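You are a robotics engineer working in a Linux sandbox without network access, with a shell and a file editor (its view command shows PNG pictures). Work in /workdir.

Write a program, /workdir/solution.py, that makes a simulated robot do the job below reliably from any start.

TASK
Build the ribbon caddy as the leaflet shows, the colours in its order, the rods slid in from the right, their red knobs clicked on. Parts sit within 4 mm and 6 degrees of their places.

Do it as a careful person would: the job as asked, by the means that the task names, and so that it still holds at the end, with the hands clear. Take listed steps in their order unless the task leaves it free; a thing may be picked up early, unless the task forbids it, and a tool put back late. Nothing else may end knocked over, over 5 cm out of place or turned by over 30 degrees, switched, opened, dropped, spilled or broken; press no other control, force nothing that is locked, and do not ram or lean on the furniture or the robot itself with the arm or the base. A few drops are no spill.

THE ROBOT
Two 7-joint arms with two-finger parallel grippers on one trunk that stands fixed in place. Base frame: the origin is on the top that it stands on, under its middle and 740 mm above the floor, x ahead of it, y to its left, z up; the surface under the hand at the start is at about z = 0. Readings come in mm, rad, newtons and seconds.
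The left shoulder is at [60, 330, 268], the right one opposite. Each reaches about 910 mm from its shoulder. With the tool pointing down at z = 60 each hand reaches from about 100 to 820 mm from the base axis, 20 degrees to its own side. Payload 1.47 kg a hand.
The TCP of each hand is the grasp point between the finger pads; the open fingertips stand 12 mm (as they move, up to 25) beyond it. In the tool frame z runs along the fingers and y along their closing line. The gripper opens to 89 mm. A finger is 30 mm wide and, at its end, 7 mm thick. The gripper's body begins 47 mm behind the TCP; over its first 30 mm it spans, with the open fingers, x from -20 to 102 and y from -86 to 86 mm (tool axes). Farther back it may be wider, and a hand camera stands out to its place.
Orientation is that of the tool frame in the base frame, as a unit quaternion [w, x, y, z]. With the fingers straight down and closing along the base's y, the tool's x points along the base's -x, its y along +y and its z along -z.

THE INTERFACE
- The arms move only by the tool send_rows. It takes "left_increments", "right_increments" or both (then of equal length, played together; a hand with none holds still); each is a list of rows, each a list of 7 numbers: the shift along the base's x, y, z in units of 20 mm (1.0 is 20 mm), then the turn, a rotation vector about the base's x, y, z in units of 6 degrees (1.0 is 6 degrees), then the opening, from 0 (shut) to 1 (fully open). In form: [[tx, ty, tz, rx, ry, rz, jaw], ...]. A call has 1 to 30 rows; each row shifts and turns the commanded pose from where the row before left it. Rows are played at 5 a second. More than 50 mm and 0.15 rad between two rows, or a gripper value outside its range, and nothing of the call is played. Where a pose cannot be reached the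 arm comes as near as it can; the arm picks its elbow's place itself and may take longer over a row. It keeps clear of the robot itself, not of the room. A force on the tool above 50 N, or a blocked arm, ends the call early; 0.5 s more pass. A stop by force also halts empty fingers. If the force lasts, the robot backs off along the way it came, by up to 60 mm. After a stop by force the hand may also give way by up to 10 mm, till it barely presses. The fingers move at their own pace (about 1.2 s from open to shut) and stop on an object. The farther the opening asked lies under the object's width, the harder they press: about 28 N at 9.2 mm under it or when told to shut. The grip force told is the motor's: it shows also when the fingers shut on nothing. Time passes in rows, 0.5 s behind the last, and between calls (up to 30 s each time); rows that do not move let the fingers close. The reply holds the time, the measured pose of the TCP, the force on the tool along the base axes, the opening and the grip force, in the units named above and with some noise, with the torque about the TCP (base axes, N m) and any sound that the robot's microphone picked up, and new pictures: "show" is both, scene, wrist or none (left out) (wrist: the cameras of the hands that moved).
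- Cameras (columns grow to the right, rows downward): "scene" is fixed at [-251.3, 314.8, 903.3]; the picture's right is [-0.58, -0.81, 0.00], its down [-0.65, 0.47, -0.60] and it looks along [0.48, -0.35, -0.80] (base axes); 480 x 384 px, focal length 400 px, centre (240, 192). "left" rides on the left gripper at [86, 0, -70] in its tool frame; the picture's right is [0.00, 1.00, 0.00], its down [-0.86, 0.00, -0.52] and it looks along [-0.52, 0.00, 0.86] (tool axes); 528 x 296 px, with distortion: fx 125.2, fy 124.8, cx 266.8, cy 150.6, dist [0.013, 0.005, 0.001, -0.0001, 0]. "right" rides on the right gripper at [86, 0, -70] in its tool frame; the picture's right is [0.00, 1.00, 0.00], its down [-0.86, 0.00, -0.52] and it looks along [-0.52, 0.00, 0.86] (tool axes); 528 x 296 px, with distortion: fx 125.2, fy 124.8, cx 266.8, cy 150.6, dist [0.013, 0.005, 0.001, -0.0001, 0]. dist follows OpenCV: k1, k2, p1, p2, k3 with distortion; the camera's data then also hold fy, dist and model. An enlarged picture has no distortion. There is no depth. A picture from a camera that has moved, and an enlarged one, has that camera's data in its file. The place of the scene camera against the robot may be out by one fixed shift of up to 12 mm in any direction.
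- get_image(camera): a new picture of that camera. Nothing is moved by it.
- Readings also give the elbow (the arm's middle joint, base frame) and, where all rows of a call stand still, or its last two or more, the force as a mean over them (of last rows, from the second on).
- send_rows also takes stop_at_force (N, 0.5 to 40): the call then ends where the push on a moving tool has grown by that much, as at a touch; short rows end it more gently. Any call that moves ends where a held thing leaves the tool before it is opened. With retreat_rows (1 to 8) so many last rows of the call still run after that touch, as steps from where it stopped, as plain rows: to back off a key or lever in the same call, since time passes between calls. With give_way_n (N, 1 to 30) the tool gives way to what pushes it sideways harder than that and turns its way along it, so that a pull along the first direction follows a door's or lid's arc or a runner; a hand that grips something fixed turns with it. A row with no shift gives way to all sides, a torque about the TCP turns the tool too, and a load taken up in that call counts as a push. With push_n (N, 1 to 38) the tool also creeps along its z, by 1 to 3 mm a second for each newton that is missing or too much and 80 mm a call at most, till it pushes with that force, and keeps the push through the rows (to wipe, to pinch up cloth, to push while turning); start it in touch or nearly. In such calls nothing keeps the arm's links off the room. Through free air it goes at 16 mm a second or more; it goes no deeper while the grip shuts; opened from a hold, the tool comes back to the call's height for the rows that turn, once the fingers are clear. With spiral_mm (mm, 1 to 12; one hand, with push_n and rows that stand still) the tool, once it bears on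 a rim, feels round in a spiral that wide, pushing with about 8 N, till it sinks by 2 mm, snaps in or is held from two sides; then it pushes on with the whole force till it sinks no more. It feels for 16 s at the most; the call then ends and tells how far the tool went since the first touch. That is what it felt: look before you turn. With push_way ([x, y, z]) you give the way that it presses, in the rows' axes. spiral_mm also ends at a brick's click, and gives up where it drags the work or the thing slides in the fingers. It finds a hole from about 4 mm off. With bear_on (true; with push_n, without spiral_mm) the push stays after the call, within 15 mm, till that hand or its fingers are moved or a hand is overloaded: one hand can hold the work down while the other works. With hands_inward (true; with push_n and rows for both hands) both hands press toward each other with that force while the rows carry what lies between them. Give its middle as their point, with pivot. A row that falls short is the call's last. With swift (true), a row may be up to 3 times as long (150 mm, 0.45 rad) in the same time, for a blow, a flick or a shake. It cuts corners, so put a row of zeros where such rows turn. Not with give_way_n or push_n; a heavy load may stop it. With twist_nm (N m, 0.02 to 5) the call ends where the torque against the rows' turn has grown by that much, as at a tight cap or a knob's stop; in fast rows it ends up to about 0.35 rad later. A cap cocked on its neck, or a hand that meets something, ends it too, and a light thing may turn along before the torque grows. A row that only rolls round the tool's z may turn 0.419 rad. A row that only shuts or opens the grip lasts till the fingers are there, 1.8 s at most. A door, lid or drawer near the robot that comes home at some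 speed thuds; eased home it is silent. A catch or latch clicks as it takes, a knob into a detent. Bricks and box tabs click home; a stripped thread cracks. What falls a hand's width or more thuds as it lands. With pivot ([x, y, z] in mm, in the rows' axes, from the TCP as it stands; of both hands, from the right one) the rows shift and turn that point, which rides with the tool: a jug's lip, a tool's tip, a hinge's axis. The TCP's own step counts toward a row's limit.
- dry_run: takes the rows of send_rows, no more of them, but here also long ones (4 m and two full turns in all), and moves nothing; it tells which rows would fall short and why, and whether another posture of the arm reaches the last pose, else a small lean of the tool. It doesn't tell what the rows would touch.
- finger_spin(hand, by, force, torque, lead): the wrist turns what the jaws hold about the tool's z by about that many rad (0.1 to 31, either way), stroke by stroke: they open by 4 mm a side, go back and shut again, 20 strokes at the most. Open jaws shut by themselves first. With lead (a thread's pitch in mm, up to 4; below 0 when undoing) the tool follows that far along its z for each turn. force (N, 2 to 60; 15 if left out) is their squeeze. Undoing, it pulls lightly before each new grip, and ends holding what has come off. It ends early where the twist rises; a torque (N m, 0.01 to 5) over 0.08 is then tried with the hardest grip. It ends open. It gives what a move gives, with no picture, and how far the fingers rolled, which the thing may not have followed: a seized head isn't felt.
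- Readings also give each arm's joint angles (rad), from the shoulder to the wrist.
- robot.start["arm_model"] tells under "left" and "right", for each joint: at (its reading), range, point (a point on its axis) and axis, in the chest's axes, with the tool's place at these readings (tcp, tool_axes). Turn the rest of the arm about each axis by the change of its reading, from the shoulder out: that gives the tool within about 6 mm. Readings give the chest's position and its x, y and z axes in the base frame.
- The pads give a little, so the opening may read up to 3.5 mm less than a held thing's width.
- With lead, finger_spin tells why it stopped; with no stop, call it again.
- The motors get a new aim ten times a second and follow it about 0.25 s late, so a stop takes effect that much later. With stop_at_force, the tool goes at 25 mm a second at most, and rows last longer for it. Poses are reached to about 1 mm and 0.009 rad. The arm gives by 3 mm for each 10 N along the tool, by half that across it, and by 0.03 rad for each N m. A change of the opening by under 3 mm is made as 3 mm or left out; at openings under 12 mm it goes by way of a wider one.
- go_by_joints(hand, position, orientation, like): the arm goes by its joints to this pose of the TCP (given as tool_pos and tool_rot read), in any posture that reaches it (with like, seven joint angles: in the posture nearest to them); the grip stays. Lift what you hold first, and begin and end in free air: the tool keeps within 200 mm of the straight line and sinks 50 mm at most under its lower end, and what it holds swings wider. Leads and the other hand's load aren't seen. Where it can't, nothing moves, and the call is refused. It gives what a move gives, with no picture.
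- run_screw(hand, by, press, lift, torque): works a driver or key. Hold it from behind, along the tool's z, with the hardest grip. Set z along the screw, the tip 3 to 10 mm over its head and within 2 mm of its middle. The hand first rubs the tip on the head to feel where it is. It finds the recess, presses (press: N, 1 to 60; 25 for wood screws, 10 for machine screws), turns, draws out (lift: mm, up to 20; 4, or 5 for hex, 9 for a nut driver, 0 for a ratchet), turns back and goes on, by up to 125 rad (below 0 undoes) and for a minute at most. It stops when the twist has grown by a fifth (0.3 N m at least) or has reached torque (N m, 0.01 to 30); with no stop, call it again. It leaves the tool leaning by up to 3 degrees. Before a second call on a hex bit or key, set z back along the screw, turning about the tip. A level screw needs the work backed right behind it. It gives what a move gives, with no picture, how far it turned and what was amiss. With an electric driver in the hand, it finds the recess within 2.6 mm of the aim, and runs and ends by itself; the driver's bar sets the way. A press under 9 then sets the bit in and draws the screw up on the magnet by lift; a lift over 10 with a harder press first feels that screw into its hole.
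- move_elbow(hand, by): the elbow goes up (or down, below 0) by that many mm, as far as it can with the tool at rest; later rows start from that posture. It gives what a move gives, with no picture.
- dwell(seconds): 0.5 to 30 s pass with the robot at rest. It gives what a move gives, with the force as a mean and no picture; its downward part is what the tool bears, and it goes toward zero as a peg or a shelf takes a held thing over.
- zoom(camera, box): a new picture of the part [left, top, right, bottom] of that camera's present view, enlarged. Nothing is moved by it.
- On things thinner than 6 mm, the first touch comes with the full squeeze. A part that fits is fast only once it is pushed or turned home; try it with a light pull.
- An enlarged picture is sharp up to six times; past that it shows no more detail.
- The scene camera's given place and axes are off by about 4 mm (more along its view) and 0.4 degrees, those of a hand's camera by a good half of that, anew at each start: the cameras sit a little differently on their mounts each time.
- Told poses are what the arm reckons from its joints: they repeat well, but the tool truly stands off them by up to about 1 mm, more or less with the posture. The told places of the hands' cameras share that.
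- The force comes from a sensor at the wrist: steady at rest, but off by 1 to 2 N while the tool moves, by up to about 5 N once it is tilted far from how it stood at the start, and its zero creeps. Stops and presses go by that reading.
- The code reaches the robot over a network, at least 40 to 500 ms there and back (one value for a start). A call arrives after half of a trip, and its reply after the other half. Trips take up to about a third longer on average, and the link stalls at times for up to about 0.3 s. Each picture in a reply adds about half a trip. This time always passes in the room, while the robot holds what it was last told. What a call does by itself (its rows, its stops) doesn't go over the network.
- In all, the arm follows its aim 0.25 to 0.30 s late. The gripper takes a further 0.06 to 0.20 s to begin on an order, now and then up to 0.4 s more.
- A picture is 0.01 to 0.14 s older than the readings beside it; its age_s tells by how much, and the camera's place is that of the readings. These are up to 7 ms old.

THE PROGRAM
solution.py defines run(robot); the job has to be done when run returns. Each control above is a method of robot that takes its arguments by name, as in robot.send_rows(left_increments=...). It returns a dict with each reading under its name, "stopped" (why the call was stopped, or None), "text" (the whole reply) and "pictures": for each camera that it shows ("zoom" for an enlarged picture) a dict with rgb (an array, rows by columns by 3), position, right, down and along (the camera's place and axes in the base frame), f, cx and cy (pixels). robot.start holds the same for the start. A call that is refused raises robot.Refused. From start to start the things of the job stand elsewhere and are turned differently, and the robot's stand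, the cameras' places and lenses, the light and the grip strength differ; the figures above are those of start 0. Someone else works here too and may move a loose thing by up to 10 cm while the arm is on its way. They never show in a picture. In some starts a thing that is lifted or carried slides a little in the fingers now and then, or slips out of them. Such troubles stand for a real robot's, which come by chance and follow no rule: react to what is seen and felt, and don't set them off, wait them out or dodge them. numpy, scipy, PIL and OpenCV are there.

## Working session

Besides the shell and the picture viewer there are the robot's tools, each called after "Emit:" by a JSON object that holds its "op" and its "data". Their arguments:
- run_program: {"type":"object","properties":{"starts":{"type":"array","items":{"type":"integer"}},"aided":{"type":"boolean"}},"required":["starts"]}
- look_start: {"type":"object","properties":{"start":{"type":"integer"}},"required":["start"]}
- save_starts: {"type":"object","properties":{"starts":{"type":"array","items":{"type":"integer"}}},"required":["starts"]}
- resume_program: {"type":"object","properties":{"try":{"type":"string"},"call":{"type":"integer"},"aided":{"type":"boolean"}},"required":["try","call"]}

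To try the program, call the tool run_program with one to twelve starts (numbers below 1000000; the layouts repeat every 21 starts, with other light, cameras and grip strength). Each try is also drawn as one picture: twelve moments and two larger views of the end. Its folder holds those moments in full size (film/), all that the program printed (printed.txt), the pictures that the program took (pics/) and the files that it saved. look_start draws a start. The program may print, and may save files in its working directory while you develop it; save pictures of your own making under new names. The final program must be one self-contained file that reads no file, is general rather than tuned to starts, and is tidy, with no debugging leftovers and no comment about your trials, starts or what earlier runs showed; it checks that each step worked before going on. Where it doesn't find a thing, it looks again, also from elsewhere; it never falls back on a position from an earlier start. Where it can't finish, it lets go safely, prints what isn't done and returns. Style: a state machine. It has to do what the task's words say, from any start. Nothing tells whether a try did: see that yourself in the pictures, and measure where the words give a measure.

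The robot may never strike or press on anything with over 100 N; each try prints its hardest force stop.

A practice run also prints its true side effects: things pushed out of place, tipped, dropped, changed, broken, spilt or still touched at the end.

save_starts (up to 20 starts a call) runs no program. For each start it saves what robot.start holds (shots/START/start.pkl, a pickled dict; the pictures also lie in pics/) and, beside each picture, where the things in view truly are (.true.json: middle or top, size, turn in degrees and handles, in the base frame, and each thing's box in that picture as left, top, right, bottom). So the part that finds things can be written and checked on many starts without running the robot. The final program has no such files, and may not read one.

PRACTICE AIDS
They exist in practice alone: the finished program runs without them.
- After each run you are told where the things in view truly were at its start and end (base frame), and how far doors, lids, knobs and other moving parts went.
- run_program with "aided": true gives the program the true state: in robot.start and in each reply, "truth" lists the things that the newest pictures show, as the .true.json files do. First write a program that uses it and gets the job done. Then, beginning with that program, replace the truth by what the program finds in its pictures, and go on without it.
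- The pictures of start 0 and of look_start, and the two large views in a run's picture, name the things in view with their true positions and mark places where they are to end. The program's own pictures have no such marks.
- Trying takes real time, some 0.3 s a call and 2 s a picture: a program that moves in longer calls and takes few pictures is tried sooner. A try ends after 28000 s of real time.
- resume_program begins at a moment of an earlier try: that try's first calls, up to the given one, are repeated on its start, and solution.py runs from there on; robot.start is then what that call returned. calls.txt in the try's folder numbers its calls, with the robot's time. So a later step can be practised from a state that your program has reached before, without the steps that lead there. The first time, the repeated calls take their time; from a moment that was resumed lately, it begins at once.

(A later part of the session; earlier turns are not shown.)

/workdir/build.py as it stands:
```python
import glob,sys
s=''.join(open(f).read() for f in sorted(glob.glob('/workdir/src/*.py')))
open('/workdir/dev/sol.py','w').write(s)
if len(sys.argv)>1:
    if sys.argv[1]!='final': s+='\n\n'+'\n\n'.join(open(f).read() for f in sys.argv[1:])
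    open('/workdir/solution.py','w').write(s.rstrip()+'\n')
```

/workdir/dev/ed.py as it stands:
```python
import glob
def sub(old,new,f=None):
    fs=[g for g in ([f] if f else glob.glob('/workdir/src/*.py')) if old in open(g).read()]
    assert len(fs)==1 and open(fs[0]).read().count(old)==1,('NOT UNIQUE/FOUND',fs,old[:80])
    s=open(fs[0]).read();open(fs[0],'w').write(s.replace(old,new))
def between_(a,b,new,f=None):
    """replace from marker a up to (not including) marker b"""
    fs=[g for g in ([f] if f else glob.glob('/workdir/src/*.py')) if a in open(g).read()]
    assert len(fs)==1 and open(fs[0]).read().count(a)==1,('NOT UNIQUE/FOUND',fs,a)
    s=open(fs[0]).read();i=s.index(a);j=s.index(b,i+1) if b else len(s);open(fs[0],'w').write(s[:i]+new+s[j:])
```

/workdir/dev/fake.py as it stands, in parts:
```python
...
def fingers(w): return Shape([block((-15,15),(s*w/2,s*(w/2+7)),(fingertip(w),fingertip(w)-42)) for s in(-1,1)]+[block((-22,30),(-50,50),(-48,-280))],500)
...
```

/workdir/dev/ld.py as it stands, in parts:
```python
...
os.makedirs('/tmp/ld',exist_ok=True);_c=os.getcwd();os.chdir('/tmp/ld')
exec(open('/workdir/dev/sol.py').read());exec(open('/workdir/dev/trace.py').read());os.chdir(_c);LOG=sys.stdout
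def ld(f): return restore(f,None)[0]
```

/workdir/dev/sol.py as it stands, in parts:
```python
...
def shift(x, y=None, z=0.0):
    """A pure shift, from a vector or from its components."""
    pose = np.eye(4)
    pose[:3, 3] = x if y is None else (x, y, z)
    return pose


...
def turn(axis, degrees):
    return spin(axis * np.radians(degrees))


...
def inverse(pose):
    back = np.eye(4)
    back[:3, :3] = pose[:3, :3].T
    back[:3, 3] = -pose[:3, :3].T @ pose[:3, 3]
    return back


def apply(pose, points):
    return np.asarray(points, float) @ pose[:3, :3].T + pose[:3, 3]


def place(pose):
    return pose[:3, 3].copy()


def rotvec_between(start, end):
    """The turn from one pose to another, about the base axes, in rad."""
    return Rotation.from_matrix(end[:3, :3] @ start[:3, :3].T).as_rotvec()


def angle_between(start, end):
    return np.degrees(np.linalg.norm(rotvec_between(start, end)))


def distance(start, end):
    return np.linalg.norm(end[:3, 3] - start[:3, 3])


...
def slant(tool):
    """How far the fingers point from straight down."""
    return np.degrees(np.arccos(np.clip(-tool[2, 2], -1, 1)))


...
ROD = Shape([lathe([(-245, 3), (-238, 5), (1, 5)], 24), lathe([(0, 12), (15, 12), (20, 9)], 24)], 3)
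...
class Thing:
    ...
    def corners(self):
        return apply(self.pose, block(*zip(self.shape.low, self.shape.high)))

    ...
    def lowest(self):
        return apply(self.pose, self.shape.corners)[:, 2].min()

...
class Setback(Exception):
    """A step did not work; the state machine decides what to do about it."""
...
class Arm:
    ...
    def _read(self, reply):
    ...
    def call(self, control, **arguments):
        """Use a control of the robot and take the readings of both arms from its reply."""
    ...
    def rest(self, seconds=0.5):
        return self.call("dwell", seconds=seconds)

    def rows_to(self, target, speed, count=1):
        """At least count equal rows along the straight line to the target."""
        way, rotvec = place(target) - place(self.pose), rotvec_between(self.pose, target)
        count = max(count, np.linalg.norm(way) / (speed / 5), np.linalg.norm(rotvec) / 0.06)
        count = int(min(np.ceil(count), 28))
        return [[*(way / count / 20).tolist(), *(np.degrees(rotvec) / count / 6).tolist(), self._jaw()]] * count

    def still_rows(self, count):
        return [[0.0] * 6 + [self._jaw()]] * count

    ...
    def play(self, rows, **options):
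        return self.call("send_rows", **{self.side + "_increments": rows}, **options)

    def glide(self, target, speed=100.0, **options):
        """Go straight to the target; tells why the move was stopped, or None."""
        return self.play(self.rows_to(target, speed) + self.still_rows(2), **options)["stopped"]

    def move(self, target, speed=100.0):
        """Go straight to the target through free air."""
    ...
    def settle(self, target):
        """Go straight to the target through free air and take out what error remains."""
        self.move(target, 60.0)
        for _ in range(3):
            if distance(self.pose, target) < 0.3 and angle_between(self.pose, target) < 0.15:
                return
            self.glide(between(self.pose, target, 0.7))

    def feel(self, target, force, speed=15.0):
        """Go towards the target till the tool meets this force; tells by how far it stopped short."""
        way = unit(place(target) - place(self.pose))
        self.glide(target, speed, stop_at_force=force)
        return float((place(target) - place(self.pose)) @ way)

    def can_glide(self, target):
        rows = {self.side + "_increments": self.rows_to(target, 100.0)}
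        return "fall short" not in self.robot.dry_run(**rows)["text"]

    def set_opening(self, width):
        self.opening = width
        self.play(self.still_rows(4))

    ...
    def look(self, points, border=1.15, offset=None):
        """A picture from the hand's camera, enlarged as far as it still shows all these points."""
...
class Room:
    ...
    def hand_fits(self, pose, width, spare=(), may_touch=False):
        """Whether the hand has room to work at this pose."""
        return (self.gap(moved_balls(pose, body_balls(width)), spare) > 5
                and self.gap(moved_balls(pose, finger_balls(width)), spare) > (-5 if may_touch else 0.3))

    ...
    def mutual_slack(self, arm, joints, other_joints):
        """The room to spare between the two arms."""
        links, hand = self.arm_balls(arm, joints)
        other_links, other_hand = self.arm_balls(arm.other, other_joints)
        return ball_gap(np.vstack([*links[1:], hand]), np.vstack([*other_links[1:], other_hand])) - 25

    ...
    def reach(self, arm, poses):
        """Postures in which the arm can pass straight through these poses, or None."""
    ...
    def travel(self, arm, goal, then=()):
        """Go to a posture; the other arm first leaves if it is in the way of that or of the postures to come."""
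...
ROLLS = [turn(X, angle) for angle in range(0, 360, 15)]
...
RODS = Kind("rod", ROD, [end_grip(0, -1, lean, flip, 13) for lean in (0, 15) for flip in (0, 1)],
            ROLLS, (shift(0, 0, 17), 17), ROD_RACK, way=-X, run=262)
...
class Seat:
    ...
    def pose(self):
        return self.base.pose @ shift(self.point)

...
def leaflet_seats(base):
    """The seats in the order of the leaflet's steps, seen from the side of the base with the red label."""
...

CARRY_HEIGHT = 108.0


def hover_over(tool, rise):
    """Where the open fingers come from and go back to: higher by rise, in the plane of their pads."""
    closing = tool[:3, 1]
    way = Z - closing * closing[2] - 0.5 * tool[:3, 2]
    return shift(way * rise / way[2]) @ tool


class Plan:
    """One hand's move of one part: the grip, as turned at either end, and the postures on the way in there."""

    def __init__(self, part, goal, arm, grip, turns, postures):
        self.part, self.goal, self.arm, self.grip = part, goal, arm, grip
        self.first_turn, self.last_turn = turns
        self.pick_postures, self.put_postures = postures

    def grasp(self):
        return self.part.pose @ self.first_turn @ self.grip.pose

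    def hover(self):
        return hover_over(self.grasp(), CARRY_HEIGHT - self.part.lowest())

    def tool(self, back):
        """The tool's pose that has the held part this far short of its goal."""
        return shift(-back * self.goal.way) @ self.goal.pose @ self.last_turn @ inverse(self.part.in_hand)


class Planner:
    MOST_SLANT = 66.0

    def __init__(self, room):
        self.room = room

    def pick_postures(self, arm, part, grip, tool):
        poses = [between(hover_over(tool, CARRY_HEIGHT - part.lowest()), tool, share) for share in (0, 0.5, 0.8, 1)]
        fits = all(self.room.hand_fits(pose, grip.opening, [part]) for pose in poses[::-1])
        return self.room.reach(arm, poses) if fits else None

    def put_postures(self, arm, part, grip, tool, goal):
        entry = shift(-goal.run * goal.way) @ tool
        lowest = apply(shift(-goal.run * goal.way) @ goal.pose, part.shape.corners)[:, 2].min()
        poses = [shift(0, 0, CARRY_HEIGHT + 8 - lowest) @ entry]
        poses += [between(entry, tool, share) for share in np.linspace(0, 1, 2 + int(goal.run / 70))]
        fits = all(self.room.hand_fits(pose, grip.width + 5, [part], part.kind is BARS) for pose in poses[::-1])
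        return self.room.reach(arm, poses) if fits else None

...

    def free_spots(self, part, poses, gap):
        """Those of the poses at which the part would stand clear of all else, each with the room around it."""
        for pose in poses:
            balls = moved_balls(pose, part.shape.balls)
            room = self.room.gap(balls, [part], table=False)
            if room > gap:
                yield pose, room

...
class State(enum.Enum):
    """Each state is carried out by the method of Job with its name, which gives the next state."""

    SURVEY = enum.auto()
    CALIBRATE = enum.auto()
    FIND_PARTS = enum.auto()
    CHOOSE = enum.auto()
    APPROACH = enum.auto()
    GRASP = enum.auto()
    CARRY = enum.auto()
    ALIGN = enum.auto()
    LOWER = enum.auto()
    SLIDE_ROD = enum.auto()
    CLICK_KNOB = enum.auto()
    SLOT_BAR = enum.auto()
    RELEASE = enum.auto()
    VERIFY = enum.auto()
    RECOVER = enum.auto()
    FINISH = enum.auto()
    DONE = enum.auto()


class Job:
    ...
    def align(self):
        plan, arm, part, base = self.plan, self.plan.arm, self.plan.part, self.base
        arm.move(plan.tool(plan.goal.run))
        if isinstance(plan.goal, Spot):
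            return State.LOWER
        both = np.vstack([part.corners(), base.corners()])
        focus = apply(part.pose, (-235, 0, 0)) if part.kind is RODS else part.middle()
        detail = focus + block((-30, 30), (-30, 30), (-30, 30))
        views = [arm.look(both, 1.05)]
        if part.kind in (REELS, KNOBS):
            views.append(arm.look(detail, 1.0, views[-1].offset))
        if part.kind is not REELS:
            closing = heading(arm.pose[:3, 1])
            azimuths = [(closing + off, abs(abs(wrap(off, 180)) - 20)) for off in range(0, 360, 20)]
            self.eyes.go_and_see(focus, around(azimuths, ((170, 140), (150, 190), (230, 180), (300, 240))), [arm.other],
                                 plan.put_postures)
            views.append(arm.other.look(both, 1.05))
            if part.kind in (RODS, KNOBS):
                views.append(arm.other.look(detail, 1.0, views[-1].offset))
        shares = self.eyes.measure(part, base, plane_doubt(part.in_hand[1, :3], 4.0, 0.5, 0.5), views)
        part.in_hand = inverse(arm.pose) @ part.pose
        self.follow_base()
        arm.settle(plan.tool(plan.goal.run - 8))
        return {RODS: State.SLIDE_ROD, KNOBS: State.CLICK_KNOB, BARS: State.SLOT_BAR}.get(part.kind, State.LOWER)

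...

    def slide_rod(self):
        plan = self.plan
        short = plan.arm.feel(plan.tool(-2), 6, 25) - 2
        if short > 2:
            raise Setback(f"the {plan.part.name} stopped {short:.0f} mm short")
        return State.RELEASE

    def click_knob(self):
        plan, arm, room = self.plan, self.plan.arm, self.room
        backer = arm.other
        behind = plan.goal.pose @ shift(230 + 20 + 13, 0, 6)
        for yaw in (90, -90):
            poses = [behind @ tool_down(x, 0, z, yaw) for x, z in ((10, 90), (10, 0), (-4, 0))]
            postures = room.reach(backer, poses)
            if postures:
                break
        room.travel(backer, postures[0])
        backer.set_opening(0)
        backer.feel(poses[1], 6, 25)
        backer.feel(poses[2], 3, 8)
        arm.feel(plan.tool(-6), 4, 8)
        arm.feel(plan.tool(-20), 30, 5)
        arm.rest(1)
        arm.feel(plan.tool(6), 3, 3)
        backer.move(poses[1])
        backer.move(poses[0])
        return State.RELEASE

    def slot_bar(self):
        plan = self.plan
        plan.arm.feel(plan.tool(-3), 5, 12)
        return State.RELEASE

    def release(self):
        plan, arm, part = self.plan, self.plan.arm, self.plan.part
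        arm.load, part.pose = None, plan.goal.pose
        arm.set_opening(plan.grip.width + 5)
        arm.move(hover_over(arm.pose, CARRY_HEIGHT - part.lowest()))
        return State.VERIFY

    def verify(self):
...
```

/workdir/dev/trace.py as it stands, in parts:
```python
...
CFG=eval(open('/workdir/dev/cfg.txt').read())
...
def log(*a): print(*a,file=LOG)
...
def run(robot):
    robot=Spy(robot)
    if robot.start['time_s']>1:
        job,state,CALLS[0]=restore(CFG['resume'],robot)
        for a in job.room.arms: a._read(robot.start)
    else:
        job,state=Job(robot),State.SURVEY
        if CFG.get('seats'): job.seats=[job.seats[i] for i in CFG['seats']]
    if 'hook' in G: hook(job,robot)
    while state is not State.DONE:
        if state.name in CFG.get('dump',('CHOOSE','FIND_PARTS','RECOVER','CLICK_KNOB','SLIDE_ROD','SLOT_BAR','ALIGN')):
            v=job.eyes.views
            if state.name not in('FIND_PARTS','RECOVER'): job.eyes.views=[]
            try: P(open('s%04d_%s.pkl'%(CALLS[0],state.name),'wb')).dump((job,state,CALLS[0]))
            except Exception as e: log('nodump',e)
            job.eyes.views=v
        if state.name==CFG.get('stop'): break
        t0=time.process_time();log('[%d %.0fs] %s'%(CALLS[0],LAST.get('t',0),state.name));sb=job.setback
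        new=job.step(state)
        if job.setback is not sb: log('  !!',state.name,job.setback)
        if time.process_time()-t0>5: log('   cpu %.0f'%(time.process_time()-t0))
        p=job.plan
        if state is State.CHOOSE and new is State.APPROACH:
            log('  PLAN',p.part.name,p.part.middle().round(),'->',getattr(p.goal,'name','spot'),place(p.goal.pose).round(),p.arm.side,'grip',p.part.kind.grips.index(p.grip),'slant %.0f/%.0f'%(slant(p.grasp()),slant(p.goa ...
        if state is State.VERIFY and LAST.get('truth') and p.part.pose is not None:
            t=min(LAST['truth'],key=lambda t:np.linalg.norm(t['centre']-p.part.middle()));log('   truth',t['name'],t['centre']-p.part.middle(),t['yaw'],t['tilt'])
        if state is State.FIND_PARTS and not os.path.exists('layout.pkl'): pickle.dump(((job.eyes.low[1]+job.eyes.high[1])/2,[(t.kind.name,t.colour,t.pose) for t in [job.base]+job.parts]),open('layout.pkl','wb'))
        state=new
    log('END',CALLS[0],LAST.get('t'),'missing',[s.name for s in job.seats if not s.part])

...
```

```bash
cd /workdir && grep -v "taken" runs/024_*/log.txt
```

```text
   measure base 0.97 [-0.14  0.14  0.02  0.02  0.03  0.  ] part 0.93 fill 0.86 [ 1.49 -0.87 -0.01 -0.   -0.38 -0.32] rel [378.65  38.4   53.21] d [1, 2, 3]
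head,tip [[367.3, 39.9, 52.5], [122.3, 38.7, 54.1]]
head,tip [[368.8, 39.0, 52.5], [123.8, 39.2, 52.5]]
tool x [-1. -0. -0.] z [ 0. -0. -1.]
mixed [[368.8, 39.0, 52.5], [123.8, 39.2, 54.1]]
rest [ 0.3 -0.2 -0.2] [30.46 49.72 -0.  ]
rest [ 0.1 -0.2  0. ] [30.18 19.72  0.01]
rest [ 0.2 -0.2  0.1] [30.28 29.72  0.  ]
246 e [ 0.  -0.4  0.1] F [ 0.1 -0.1 -0.4] M [10. 20. -0.]
240 e [-0.2 -0.4  0.2] F [ 0.  -0.  -0.1] M [10. 10.  0.]
234 e [-0.1 -0.3 -0.1] F [0.6 0.2 0.1] M [ -9. 120. -10.]
228 e [-0.2 -0.5 -0.1] F [0.2 0.1 0.1] M [  0.  40. -10.]
222 e [ 0.   0.3 -0.1] F [-0.  -0.1  0.2] M [ 10. -10.   0.]
216 e [-0.1  0.1  0.1] F [0.7 0.1 0.3] M [-19. 120. -10.]
        c[1, 0, 20]/0 e[-108, -1, 46]/0 e[110, 0, 46]/0 s[-75, 39, 51]/90 s[-36, 39, 51]/90 s[1, 39, 51]/90 s[38, 39, 51]/90 s[77, 39, 51]/90 r[218, 39, 55]/91
210 e [-0.1  0.3 -0.1] F [ 0.4  0.2 -0.1] M [-29.  60. -10.]
204 e [ 0.3  0.5 -0. ] F [ 0.2 -0.  -0.1] M [10. 40. -0.]
198 e [-0.1  0.2 -0.2] F [ 0.2  0.2 -0.4] M [-29.  60.  -0.]
192 e [ 0.1  0.1 -0.2] F [ 0.1 -0.3  0.2] M [60. 29.  0.]
186 e [-0.2  0.2 -0.3] F [ 0.3  0.4 -0.2] M [-60.  41.  -0.]
180 e [-0.2  0.1 -0.3] F [ 0.8 -0.1 -0.3] M [ 21. 110.  -0.]
        c[1, 0, 20]/0 e[-108, -1, 46]/0 e[110, 0, 46]/0 s[-75, 39, 51]/90 s[-36, 39, 51]/90 s[1, 39, 51]/90 s[38, 39, 51]/90 s[77, 39, 51]/90 r[182, 40, 54]/91
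174 e [ 0.   0.3 -0.2] F [0.5 0.1 0.1] M [-9. 70. -0.]
168 e [ 0.   0.  -0.2] F [-0.  -0.1  0. ] M [10. 10.  0.]
162 e [-0.3  0.5 -0.5] F [ 0.2 -0.2  0.2] M [20. 40. -0.]
156 e [ 0.   0.6 -0.7] F [ 0.2 -0.4  0.1] M [70. 29.  0.]
150 e [ 0.3  0.6 -0.6] F [-0.  -0.2  0.1] M [ 30.  10. -10.]
144 e [ 0.   0.7 -0.5] F [ 0.8 -0.4 -0.3] M [ 61. 129.  -0.]
        c[1, 0, 20]/0 e[-108, -1, 46]/0 e[110, 0, 46]/0 s[-75, 39, 51]/90 s[-36, 39, 51]/90 s[1, 39, 51]/90 s[38, 39, 51]/90 s[77, 39, 51]/90 r[146, 40, 53]/91
138 e [-0.6  0.5 -1.1] F [0.3 0.2 0.3] M [ -9. 110. -20.]
132 e [-0.2  1.1 -0.7] F [ 0.4 -0.3 -0.5] M [ 41.  60. -10.]
126 e [-0.5  0.9 -0.9] F [ 0.1  0.1 -0.1] M [-10.  30. -10.]
120 e [-0.6  1.  -0.7] F [ 0.2 -0.1  0.3] M [20. 50. -0.]
114 e [-0.4  0.6 -0.5] F [ 0.2 -0.   0. ] M [ 11.  80. -10.]
108 e [-0.7  1.  -0.7] F [ 0.2 -0.1 -0.1] M [ 0. 50. -0.]
        c[1, 0, 20]/0 e[-108, -1, 46]/0 e[110, 0, 46]/0 s[-75, 39, 51]/90 s[-36, 39, 51]/90 s[1, 39, 51]/90 s[38, 39, 51]/90 s[77, 39, 51]/90 r[110, 39, 52]/91
102 e [ 0.2  1.1 -0.6] F [ 0.5 -0.1  0.1] M [11. 70. 10.]
96 e [ 0.4  1.  -0.9] F [ 0.6 -0.  -0.3] M [  1.  80. -10.]
90 e [-0.2  1.1 -0.9] F [ 0.3 -0.6 -0.1] M [90. 49.  0.]
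84 e [ 0.1  0.8 -1.2] F [0.1 0.1 0. ] M [-10.  20.  -0.]
78 e [-0.2  1.2 -1.1] F [ 0.6 -0.2  0.5] M [-19. 100.  20.]
72 e [-0.3  1.  -1.1] F [-0.  -0.1 -0.3] M [20. 20.  0.]
        c[1, 0, 20]/0 e[-108, -1, 46]/0 e[110, 0, 46]/0 s[-75, 39, 51]/90 s[-36, 39, 51]/90 s[1, 39, 51]/90 s[38, 39, 51]/90 s[77, 39, 51]/90 r[74, 40, 52]/90
        c[1, 0, 20]/0 e[-108, -1, 46]/0 e[110, 0, 46]/0 s[-75, 39, 51]/90 s[-36, 39, 51]/90 s[1, 39, 51]/90 s[38, 39, 51]/90 s[77, 39, 51]/90 r[74, 40, 52]/90
77 e [-0.1 -0.3  0.5] F [-0.2 -0.3  0. ]
74 e [-0.5 -0.2  0.3] F [ 0.1 -0.1 -0.1]
        c[1, 0, 20]/0 e[-108, -1, 46]/0 e[110, 0, 46]/0 s[-75, 39, 51]/90 s[-36, 39, 51]/90 s[1, 39, 51]/90 s[38, 39, 51]/90 s[77, 39, 51]/90 r[74, 40, 52]/90
71 e [-0.1 -0.3  0.3] F [ 0.2 -0.3 -0.2]
68 e [0.2 0.6 0.2] F [ 0.1 -0.5  0. ]
65 e [-0.2  0.8  0.2] F [ 0.3 -0.2  0.4]
62 e [0.1 0.2 0. ] F [ 0.1 -0.5  0.3]
59 e [-0.7  0.2 -0.1] F [ 0.7 -0.2 -0.2]
56 e [-0.2  0.2 -0.1] F [-0.  -0.2  0. ]
        c[1, 0, 20]/0 e[-108, -1, 46]/0 e[110, 0, 46]/0 s[-75, 39, 51]/90 s[-36, 39, 51]/90 s[1, 39, 51]/90 s[38, 39, 51]/90 s[77, 39, 51]/90 r[58, 40, 51]/91
53 e [-0.2  0.4  0.1] F [ 0.1 -0.1  0. ]
50 e [-0.2  0.8  0.1] F [-0.1 -0.2  0.4]
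47 e [-0.1  0.6 -0.1] F [-0.3 -0.1  0.1]
44 e [-0.2  0.7  0. ] F [ 0.1 -0.1  0. ]
41 e [-0.2  0.3 -0.3] F [ 0.2 -0.2 -0.3]
38 e [-0.5  0.4 -0.2] F [ 0.1 -0.5  0.2]
        c[1, 0, 20]/0 e[-108, -1, 46]/0 e[110, 0, 46]/0 s[-75, 39, 51]/90 s[-36, 39, 51]/90 s[1, 39, 51]/90 s[38, 39, 51]/90 s[77, 39, 51]/90 r[40, 40, 51]/91
35 e [ 0.2  0.6 -0.1] F [-0.  -0.1  0.2]
32 e [-0.4  0.5 -0.1] F [-0.2  0.2 -0. ]
29 e [-0.1  0.6 -0.1] F [ 0.2 -0.  -0.5]
26 e [-0.2  0.7 -0.5] F [ 0.2 -0.3  0.1]
23 e [-0.2  1.1 -0.1] F [-0.  -0.1 -0.3]
20 e [-0.2  0.8 -0.3] F [ 0.4 -0.6 -0.2]
        c[1, 0, 20]/0 e[-108, -1, 46]/0 e[110, 0, 46]/0 s[-75, 39, 51]/90 s[-36, 39, 51]/90 s[1, 39, 51]/90 s[38, 39, 51]/90 s[77, 39, 51]/90 r[22, 39, 52]/90
17 e [-0.1  0.2 -0.1] F [ 0.5 -0.2 -0.3]
14 e [ 0.3  1.3 -0.3] F [ 0.3 -0.   0. ]
11 e [ 0.3  0.8 -0.1] F [ 0.2 -0.1  0.1]
8 e [-0.5  0.4 -0.3] F [ 0.2 -0.2 -0.2]
5 e [0.  0.5 0.1] F [ 0.   0.1 -0.3]
2 e [-0.1  0.5  0.3] F [-0.1  0.  -0.3]
        c[1, 0, 20]/0 e[-108, -1, 46]/0 e[110, 0, 46]/0 s[-75, 39, 51]/90 s[-36, 39, 51]/90 s[1, 39, 51]/90 s[38, 39, 51]/90 s[77, 39, 51]/90 r[4, 39, 52]/90
-1 e [-0.2  1.  -0. ] F [0.4 0.3 0.2]
-4 e [1.6 0.6 0.3] F [7.8 0.2 1.7]
        c[1, 0, 20]/0 e[-108, -1, 46]/0 e[107, 0, 46]/6 s[-75, 39, 51]/90 s[-36, 39, 51]/90 s[1, 39, 51]/90 s[38, 39, 51]/90 s[77, 39, 51]/90 r[0, 39, 52]/90
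```

```bash
cd /workdir
python3 - <<'EOF'
exec(open('/workdir/dev/ed.py').read())
sub('''    def rows_to(self, target, speed, count=1):
        """At least count equal rows along the straight line to the target."""
        way, rotvec = place(target) - place(self.pose), rotvec_between(self.pose, target)
        count = max(count, np.linalg.norm(way) / (speed / 5), np.linalg.norm(rotvec) / 0.06)
        count = int(min(np.ceil(count), 28))
''','''    def rows(self, start, end, speed):
        """Equal rows along the straight line between two poses."""
        way, rotvec = place(end) - place(start), rotvec_between(start, end)
        count = int(np.clip(np.ceil(max(np.linalg.norm(way) / (speed / 5), np.linalg.norm(rotvec) / 0.06)), 1, 28))
''')
sub('self.play(self.rows_to(target, speed) +','self.play(self.rows(self.pose, target, speed) +')
sub('self.rows_to(target, 100.0)','self.rows(self.pose, target, 100.0)')
sub('''    def can_glide(self''','''    def thread(self, poses, force):
        """Follow poses from the first, where the tool stands, unless it meets this force; tells if it got through."""
        for start, end in itertools.pairwise(poses):
            start = shift(0.5 * (place(self.pose) - place(start))) @ start
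            if self.play(self.rows(start, end, 20.0) + self.still_rows(1), stop_at_force=force)["stopped"]:
                return False
        return True

    def can_glide(self''')
sub('''    SLIDE_ROD = enum.auto()
''','''    SLIDE_ROD = enum.auto()
    PUSH_ROD = enum.auto()
    BACK_ROD = enum.auto()
''')
sub('KNOBS: State.CLICK_KNOB','KNOBS: State.BACK_ROD')
between_('    def slide_rod(self):','    def slot_bar(self):','''    def slide_rod(self):
        plan = self.plan
        poses = [plan.dipped(back) for back in np.linspace(252, ROD_LET_GO, 8)]
        plan.arm.settle(poses[0])
        if not plan.arm.thread(poses, 4):
            raise Setback("the rod jammed")
        return State.PUSH_ROD

    def push_rod(self):
        """Let go of the rod, so that it finds its own way, and push it home with the shut fingers."""
        plan, arm, rod = self.plan, self.plan.arm, self.plan.part
        behind = behind_head(plan.goal.pose @ plan.last_turn, plan.grip)
        poses = [shift(-back * plan.goal.way) @ behind for back in np.linspace(ROD_LET_GO + 8, -0.5, 4)]
        arm.load = None
        arm.set_opening(plan.grip.width + 8)
        arm.move(poses[0], 60)
        arm.set_opening(0)
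        arm.thread(poses, 4)
        short = distance(arm.pose, poses[-1])
        rod.pose = plan.goal.pose
        arm.move(shift(-10 * plan.goal.way) @ arm.pose, 40)
        arm.move(hover_over(arm.pose, CARRY_HEIGHT - rod.lowest()))
        if short > 3:
            raise Setback(f"the rod stopped {short:.0f} mm short")
        return State.VERIFY

    def back_rod(self):
        """Put the free hand's shut fingers behind the rod's head, to hold it against the knob."""
        plan, backer = self.plan, self.plan.arm.other
        poses, postures = self.planner.backing(plan)
        self.room.travel(backer, postures[0])
        backer.set_opening(0)
        if backer.feel(poses[1], 6, 25) > 2 or backer.feel(poses[2], 4, 12) > 3:
            raise Setback("the fingers did not get behind the rod")
        return State.CLICK_KNOB

    def click_knob(self):
        return State.RELEASE

''')
sub('''

class Planner:''','''
    def dipped(self, back):
        """The same for a rod, with its tip low: one that rubs the top of a reel's bore drags the reel askew."""
        hole = self.goal.pose @ shift(-6, 0)
        dip = np.degrees(2.3 / max(239 - back, 90))
        return hole @ turn(Y, -dip) @ inverse(hole) @ self.tool(back)


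class Planner:''')
sub('''CARRY_HEIGHT = 108.0
''','''CARRY_HEIGHT = 108.0
ROD_LET_GO = 85.0
''')
sub('''class Plan:
''','''def behind_head(rod_pose, grip):
    """Where the shut fingers, held as for this grip, touch the end of a rod's head."""
    return rod_pose @ shift(17.5, 0, 3) @ grip.pose


class Plan:
''')
sub('''    def free_spots(self''','''    def backing(self, plan):
        """Poses and postures that take the free hand behind the rod that the plan's knob goes on."""
        backer, rod_pose = plan.arm.other, plan.goal.pose @ shift(230, 0)
        tools = [behind_head(rod_pose @ roll, grip) for grip in RODS.grips for roll in ROLLS]
        for tool in sorted(tools, key=lambda tool: slant(tool) + angle_between(tool, backer.pose) / 20):
            clear = shift(12 * plan.goal.way) @ tool
            poses = [hover_over(clear, 70), clear, tool]
            postures = slant(tool) < 50 and self.room.hand_fits(clear, 0) and self.room.reach(backer, poses)
            if postures and all(self.room.mutual_slack(backer, joints, other) > 0
                                for joints in postures for other in plan.put_postures[1:]):
                return poses, postures
        raise Setback("the free hand cannot get behind the rod")

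    def free_spots(self''')
EOF
cat > dev/x3.py <<'EOF'
def hook(job,robot):
    for s,t in zip(job.seats,leaflet_seats(job.base)): s.point=t.point
def tr(job,side='left'):
    Bi=inverse(job.base.pose);r=job.room.left.robot.get_image(camera=side)
    log('       ',*['%s%s/%s'%(t['name'][:6],apply(Bi,t['centre']).round(0).astype(int).tolist(),t['tilt']) for t in r['truth'] if abs(apply(Bi,t['centre'])[1])<90 and 'satin' not in t['name']])
def click(self):
    plan,arm=self.plan,self.plan.arm;b=arm.other;R=self.base.pose[:3,:3].T;w=plan.goal.way
    arm.rest(1);F0,G0,P0=arm.force,b.force,b.pose
    def show(k): log(k,'pos',(R@(place(arm.pose)-place(plan.tool(0)))).round(1),'F',(R@(arm.force-F0)).round(1),'backer',(R@(place(b.pose)-place(P0))).round(1),(R@(b.force-G0)).round(1),arm.width)
    show(0);tr(self)
    for k in range(40):
        f=-(R@(arm.force-F0))[0];d=1.0 if f>2 else 2.0
        r=arm.call('send_rows',**{arm.side+'_increments':arm.rows(np.eye(4),shift(d*w),20)+arm.still_rows(4),b.side+'_increments':b.rows(np.eye(4),shift(-w*(f>2)),20)+b.still_rows(4)})
        show(k)
        if k%4==3: tr(self)
        if -(R@(arm.force-F0))[0]>28: break
    tr(self);arm.look(plan.part.corners(),3)
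    for k in range(12):
        if -(R@(arm.force-F0))[0]<-3: break
        r=arm.call('send_rows',**{arm.side+'_increments':arm.rows(np.eye(4),shift(-w),20)+arm.still_rows(4),b.side+'_increments':b.rows(np.eye(4),shift(w),20)+b.still_rows(4)})
        show(-k)
        if place(inverse(plan.goal.pose)@plan.part.pose)[0]<-2 and abs((R@(arm.force-F0))[0])<1: break
    tr(self)
    b.move(shift(10*w)@b.pose,40);b.move(hover_over(b.pose,70))
    return State.RELEASE
Job.click_knob=click
EOF
echo "dict(resume='/workdir/runs/014_start4/s0428_ALIGN.pkl')" > dev/cfg.txt
python3 - <<'EOF'
s=open('/workdir/dev/trace.py').read()
s=s.replace("        for a in job.room.arms: a._read(robot.start)\n","        for a in job.room.arms: a._read(robot.start)\n        CALLS[0]=CFG.get('call',CALLS[0])\n")
s=s.replace("'CLICK_KNOB','SLIDE_ROD'","'CLICK_KNOB','BACK_ROD','SLIDE_ROD'")
open('/workdir/dev/trace.py','w').write(s)
EOF
echo "dict(resume='/workdir/runs/014_start4/s0428_ALIGN.pkl',call=440)" > dev/cfg.txt
python3 build.py dev/trace.py dev/x3.py; head -3 runs/024*/calls.txt | cut -c1-200; tail -2 runs/024*/calls.txt | cut -c1-200; cat dev/fake.py
```

```text
1 2.9 s go_by_joints
2 5.9 s go_by_joints
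3 7.3 s dwell
534 1041.4 s send_rows
535 1041.8 s get_image
"""Offline stand-in: python3 dev/fake.py LAYOUT [seed] ; runs solution.py in /tmp/fake/N"""
import sys,os,json,glob,pickle,runpy,time
sys.path.insert(0,'/workdir/dev')
from sol import *
cv2.setNumThreads(1)
NAMES='red orange yellow green teal blue purple pink white black'.split()
def rgb(t,g,b):
    r=np.array([t/2,g,-t/2]);return np.clip(np.exp(r-r.max()+np.log(150)+b)-6,0,255)
RGB=dict(table=rgb(-.1,0,0),cream=rgb(.09,.01,.2),beech=rgb(.42,.05,.11),oak=rgb(.71,.02,-.1),walnut=rgb(.43,-.04,-.75),red=rgb(1,-.55,-.1),orange=rgb(1.35,.05,0),yellow=rgb(1.3,.45,0),green=rgb(-.03,.55,-.4),teal=rgb(-.9,.44,-.3),blue=rgb(-.8,-.12,-.5),purple=rgb(-.17,-.5,-.5),pink=rgb(.33,-.32,0),white=rgb(.09,.01,.25),black=rgb(.11,0,-1.25),holder=rgb(.85,.0,-1.4),floor=rgb(.7,-.12,-.3),grey=rgb(.06,0,-.1))
def layout(s,rng):
    T=[];seen=set()
    for f in sorted(glob.glob(f'/workdir/shots/{s}/pics/*.true.json'))[::-1]:
        j=json.load(open(f))
        for t in (j if isinstance(j,list) else j.get('things',j)):
            if tuple(t['centre']) not in seen: seen.add(tuple(t['centre']));T.append(t)
    P=[];cols=iter(NAMES)
    for t in T:
        n=t['name'];c=t['centre']
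        if 'caddy base' in n: P.append(Part(BASES,'oak',flat_pose(*c[:2],t['yaw'])))
        if 'end panel' in n: P.append(Part(PANELS,'cream',flat_pose(*c[:2],t['yaw']+90,6)))
        if 'slotted' in n: P.append(Part(BARS,'walnut',flat_pose(*c[:2],t['yaw'])))
        if 'satin' in n: P.append(Part(REELS,next(cols),flat_pose(*c[:2],t['yaw']+90,31)))
        if 'reel rod' in n and not any(p.kind is RODS for p in P):
            for y in(0,56): P.append(Part(RODS,'beech',flat_pose(*c[:2],t['yaw']+90,17)@shift(112.5,y,0)))
    f=f'/workdir/dev/layouts/{s}.pkl'
    if os.path.exists(f):
        yc,L=pickle.load(open(f,'rb'));K={k.name:k for k in(BASES,PANELS,REELS,RODS,KNOBS,BARS)}
        return [Part(K[n],c,p) for n,c,p in L],yc
    yc=min((-120,-20,80,180),key=lambda y:abs(y-P[0].pose[1,3]))
    while sum(p.kind is KNOBS for p in P)<2:
        c=(rng.uniform(100,420),yc-rng.uniform(330,480))
        if min(p.gap(np.array([[*c,20,12]])) for p in P)>30 and np.hypot(c[0]-60,c[1]+330)>130: P.append(Part(KNOBS,'red',shift(*c)@turn(Y,90)))
    return P,yc
class Fake:
    class Refused(Exception): pass
    def __init__(s,n,seed):
        s.rng=np.random.default_rng(seed);s.parts,s.yc=layout(n,s.rng);s.base=s.parts[0]
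        s.start=pickle.load(open(f'/workdir/shots/{n}/start.pkl','rb'));s.t=0
        s.A={h:Arm(s,h) for h in('left','right')}
        s.fixed=[Thing('h',p.kind.holder,'holder',p.pose) for p in s.parts if p.kind.holder]
        for t in s.fixed:
            if t.shape is ROD_RACK: t.pose=shift(0,0,-15)@t.pose
        s.fixed+=[Thing('l',LEAFLET,'cream',shift(525,s.yc,0))]+[Thing('c',COLUMN,'grey',shift(60,y,0)@turn(Y,-90)) for y in(330,-330)]
        s.events=eval(os.environ.get('EV','{}'));s.grips=0
    def reply(s,**k):
        r=dict(stopped=None,text='',time_s=s.t,pictures={})
        for h,a in s.A.items():
            x,y,z,w=Rotation.from_matrix(a.pose[:3,:3]).as_quat()
            r.update({h+'_tool_pos':place(a.pose),h+'_tool_rot':[w,x,y,z],h+'_joint angles':a.joints,h+'_width':a.width,h+'_contact_force':[0,0,0],h+'_moment':[0,0,0]})
            if a.load: a.load.pose=a.pose@a.rel
        r.update(k);return r
    def dwell(s,seconds): s.t+=seconds;return s.reply()
    def dry_run(s,**k): return dict(stopped=None,text='every row is in reach')
    def drop(s,a,st):
        p=a.load;a.load=None;a.width=0;st=shift(0,0,-apply(st,p.shape.corners)[:,2].min())@st;c=p.middle()
        for k in range(5000):
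            p.pose=flat_pose(*(c[:2]+s.rng.normal(0,30+k/20,2)),s.rng.uniform(0,360))@st;b=moved_balls(p.pose,p.shape.balls)
            if p.middle()[0]>60 and min(t.gap(b) for t in s.parts+s.fixed if t is not p)>5: break
        print('FAKE dropped',p.name,p.middle())
    def go_by_joints(s,hand,position,orientation,like):
        a=s.A[hand];a.joints=np.array(like);a.pose=a.kinematics.tool_pose(a.joints);s.t+=3
        if a.load and s.grips in s.events: s.reply();s.drop(a,s.events.pop(s.grips))
        return s.reply()
    def send_rows(s,stop_at_force=None,**k):
        for h,a in s.A.items():
            rows=k.get(h+'_increments')
            if rows is None: continue
            s.t+=len(rows)/5+.7;T=a.pose.copy();way=np.sum(rows,0)[:3]*20
            cut=1
            if stop_at_force and a.load:
                for q in [x.pose for x in leaflet_seats(s.base) if x.kind is a.load.kind]:
                    d=(place(q)-place(a.load.pose))@unit(way)
                    if np.linalg.norm(place(a.load.pose)+d*unit(way)-place(q))<3 and -1<d<np.linalg.norm(way) and way@(s.base.pose[:3,:3]@a.load.kind.way)>0: cut=d/np.linalg.norm(way)
                lo=a.load.lowest()-4*(a.load is s.base)
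                if lo+way[2]<0: cut=-lo/way[2]
            for r in rows:
                p=place(T)+20*np.array(r[:3])*cut;T=spin(np.radians(6*np.array(r[3:6])))@T;T[:3,3]=p
                q=a.kinematics._converge(a.joints,T)
                if q is None or (q<a.kinematics.limits[:,0]).any() or (q>a.kinematics.limits[:,1]).any(): print('FAKE short',q);break
                a.joints,a.pose=q,T.copy()
            s.reply();w=rows[-1][6]*88.9
            if a.load:
                if w>a.width+1: a.load=None;a.width=w
            else:
                if w<a.width-3:
                    for p in s.parts:
                        pts=block(np.linspace(-14,14,8),np.arange(-a.width/2,a.width/2,.5),fingertip(a.width-10)-np.linspace(1,38,12));m=p.shape.holds(apply(inverse(p.pose)@a.pose,pts))
                        if m.any():
                            y=pts[m,1];w=y.max()-y.min()+.25;a.load=p;a.rel=shift(0,-(y.max()+y.min())/2)@inverse(a.pose)@p.pose;s.grips+=1;break
                a.width=w
        return s.reply()
    def zoom(s,camera,box):
        a=s.A[camera];C=a.pose@a.told_mount;k=528/(box[2]-box[0]);L=a.lens;f,cx,cy=L['f']*k,(L['cx']-box[0])*k,(L['cy']-box[1])*k
        v,u=np.mgrid[0:296,0:528];eye=place(C);rays=np.stack([(u+.5-cx)/f,(v+.5-cy)/f,np.ones(u.shape)],-1)@C[:3,:3].T*1000
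        depth=np.where(rays[...,2]<0,-eye[2]/np.minimum(rays[...,2],-1e-6),50);g=eye+rays*depth[...,None]
        im=np.where(((abs(g[...,1]-s.yc)<600)&(g[...,0]>-75)&(g[...,0]<725))[...,None],RGB['table'],RGB['floor'])
        label=Thing('l',LABEL,'red',s.base.pose)
        for t in s.parts+s.fixed+[label]+[Thing('g',fingers(round(b.width)),'black',b.pose) for b in s.A.values()]:
            c=apply(inverse(C),t.corners())
            if c[:,2].max()<1: continue
            px=f*c[:,:2]/np.maximum(c[:,2:],1)+(cx,cy);lo=np.clip(px.min(0),0,(528,296)).astype(int);hi=np.clip(px.max(0)+1,0,(528,296)).astype(int)
            w=np.s_[lo[1]:hi[1],lo[0]:hi[0]]
            if not depth[w].size: continue
            h=t.hit(eye,eye+rays[w].reshape(-1,3)).reshape(depth[w].shape);m=h<depth[w];depth[w][m]=h[m];im[w][m]=RGB[t.colour]
        im=cv2.GaussianBlur(im,(0,0),0.7).astype(np.uint8)
        return dict(stopped=None,text='',pictures=dict(zoom=dict(rgb=im,position=eye,right=C[:3,0],down=C[:3,1],along=C[:3,2],f=f,cx=cx,cy=cy)))
LABEL=Shape([block((-25,25),(-95.2,-94),(8,20))],50)
@functools.cache
def fingers(w): return Shape([block((-15,15),(s*w/2,s*(w/2+7)),(fingertip(w),fingertip(w)-42)) for s in(-1,1)]+[block((-22,30),(-50,50),(-48,-280))],500)
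if __name__=='__main__':
    for n in sys.argv[1].split(','):
        n=int(n);seed=int(sys.argv[2]) if len(sys.argv)>2 else 0;d=f'/tmp/fake/{n}';os.system(f'rm -rf {d}; mkdir -p {d}');os.chdir(d);t0=time.time()
        r=Fake(n,seed);runpy.run_path('/workdir/solution.py')['run'](r)
        bad=[x.name for x in leaflet_seats(r.base) if not any(p.kind is x.kind and p.colour==x.colour and distance(p.pose,x.pose)<3 for p in r.parts)]
        print('layout',n,'robot s',round(r.t),'real',round(time.time()-t0),'base',place(r.base.pose).round(),round(heading(r.base.pose[:3,0])),'missing',bad,flush=True)
```

Emit:
{"op": "resume_program", "data": {"try": "014_start4", "call": 440, "aided": true}}

```text
start 4: the program ran to its end; ended at 1331 s after 234 calls; force stops 0; side effects: none; picture: runs/025_start4/film.png
truly, at the start (base frame, mm): caddy base middle [252.0, -131.0, 20.0], turned 89.0 degrees; end panel middle [260.0, -377.0, 40.0], turned -20.0 degrees; slotted bar middle [421.0, 198.0, 12.0], turned -94.0 degrees; end panel middle [243.0, -422.0, 40.0], turned -20.0 degrees; slotted bar middle [476.0, 133.0, 12.0], turned -82.0 degrees; satin ribbon reel middle [306.0, 204.0, 31.0], turned -180.0 degrees; satin ribbon reel middle [178.0, 140.0, 31.0], turned -179.0 degrees; satin ribbon reel middle [306.0, 116.0, 31.0], turned -180.0 degrees; satin ribbon reel middle [176.0, 228.0, 31.0], turned -179.0 degrees; satin ribbon reel middle [306.0, 292.0, 31.0], turned -180.0 degrees; satin ribbon reel middle [179.0, 96.0, 31.0], turned -179.0 degrees; satin ribbon reel middle [306.0, 160.0, 31.0], turned -180.0 degrees; satin ribbon reel middle [177.0, 184.0, 31.0], turned -179.0 degrees; satin ribbon reel middle [306.0, 248.0, 31.0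], turned -180.0 degrees; satin ribbon reel middle [180.0, 52.0, 31.0], turned -179.0 degrees; reel rod middle [411.0, -345.0, 17.0], turned 176.0 degrees
truly, at the end (base frame, mm): caddy base middle [245.0, -139.0, 20.0], turned -89.0 degrees; end panel middle [244.0, -30.0, 46.0], turned 1.0 degrees; slotted bar middle [421.0, 198.0, 12.0], turned -94.0 degrees; end panel middle [246.0, -248.0, 46.0], turned 1.0 degrees; slotted bar middle [476.0, 133.0, 12.0], turned -82.0 degrees; satin ribbon reel middle [206.0, -64.0, 51.0], turned -179.0 degrees; satin ribbon reel middle [206.0, -103.0, 51.0], turned -179.0 degrees; satin ribbon reel middle [206.0, -141.0, 51.0], turned -179.0 degrees; satin ribbon reel middle [207.0, -179.0, 51.0], turned -179.0 degrees; satin ribbon reel middle [207.0, -217.0, 51.0], turned -179.0 degrees; satin ribbon reel middle [284.0, -63.0, 51.0], turned -180.0 degrees; satin ribbon reel middle [284.0, -102.0, 51.0], turned -179.0 degrees; satin ribbon reel middle [284.0, -139.0, 51.0], turned 1.0 degrees; satin ribbon reel middle [285.0, -178.0, 51.0], turned -179.0 degrees; satin ribbon reel middle [285.0, -216.0, 51.0], turned -179.0 degrees; reel rod middle [284.0, -142.0, 52.0], turned -180.0 degrees
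APPROACH: the knob is not where it had been seen
```

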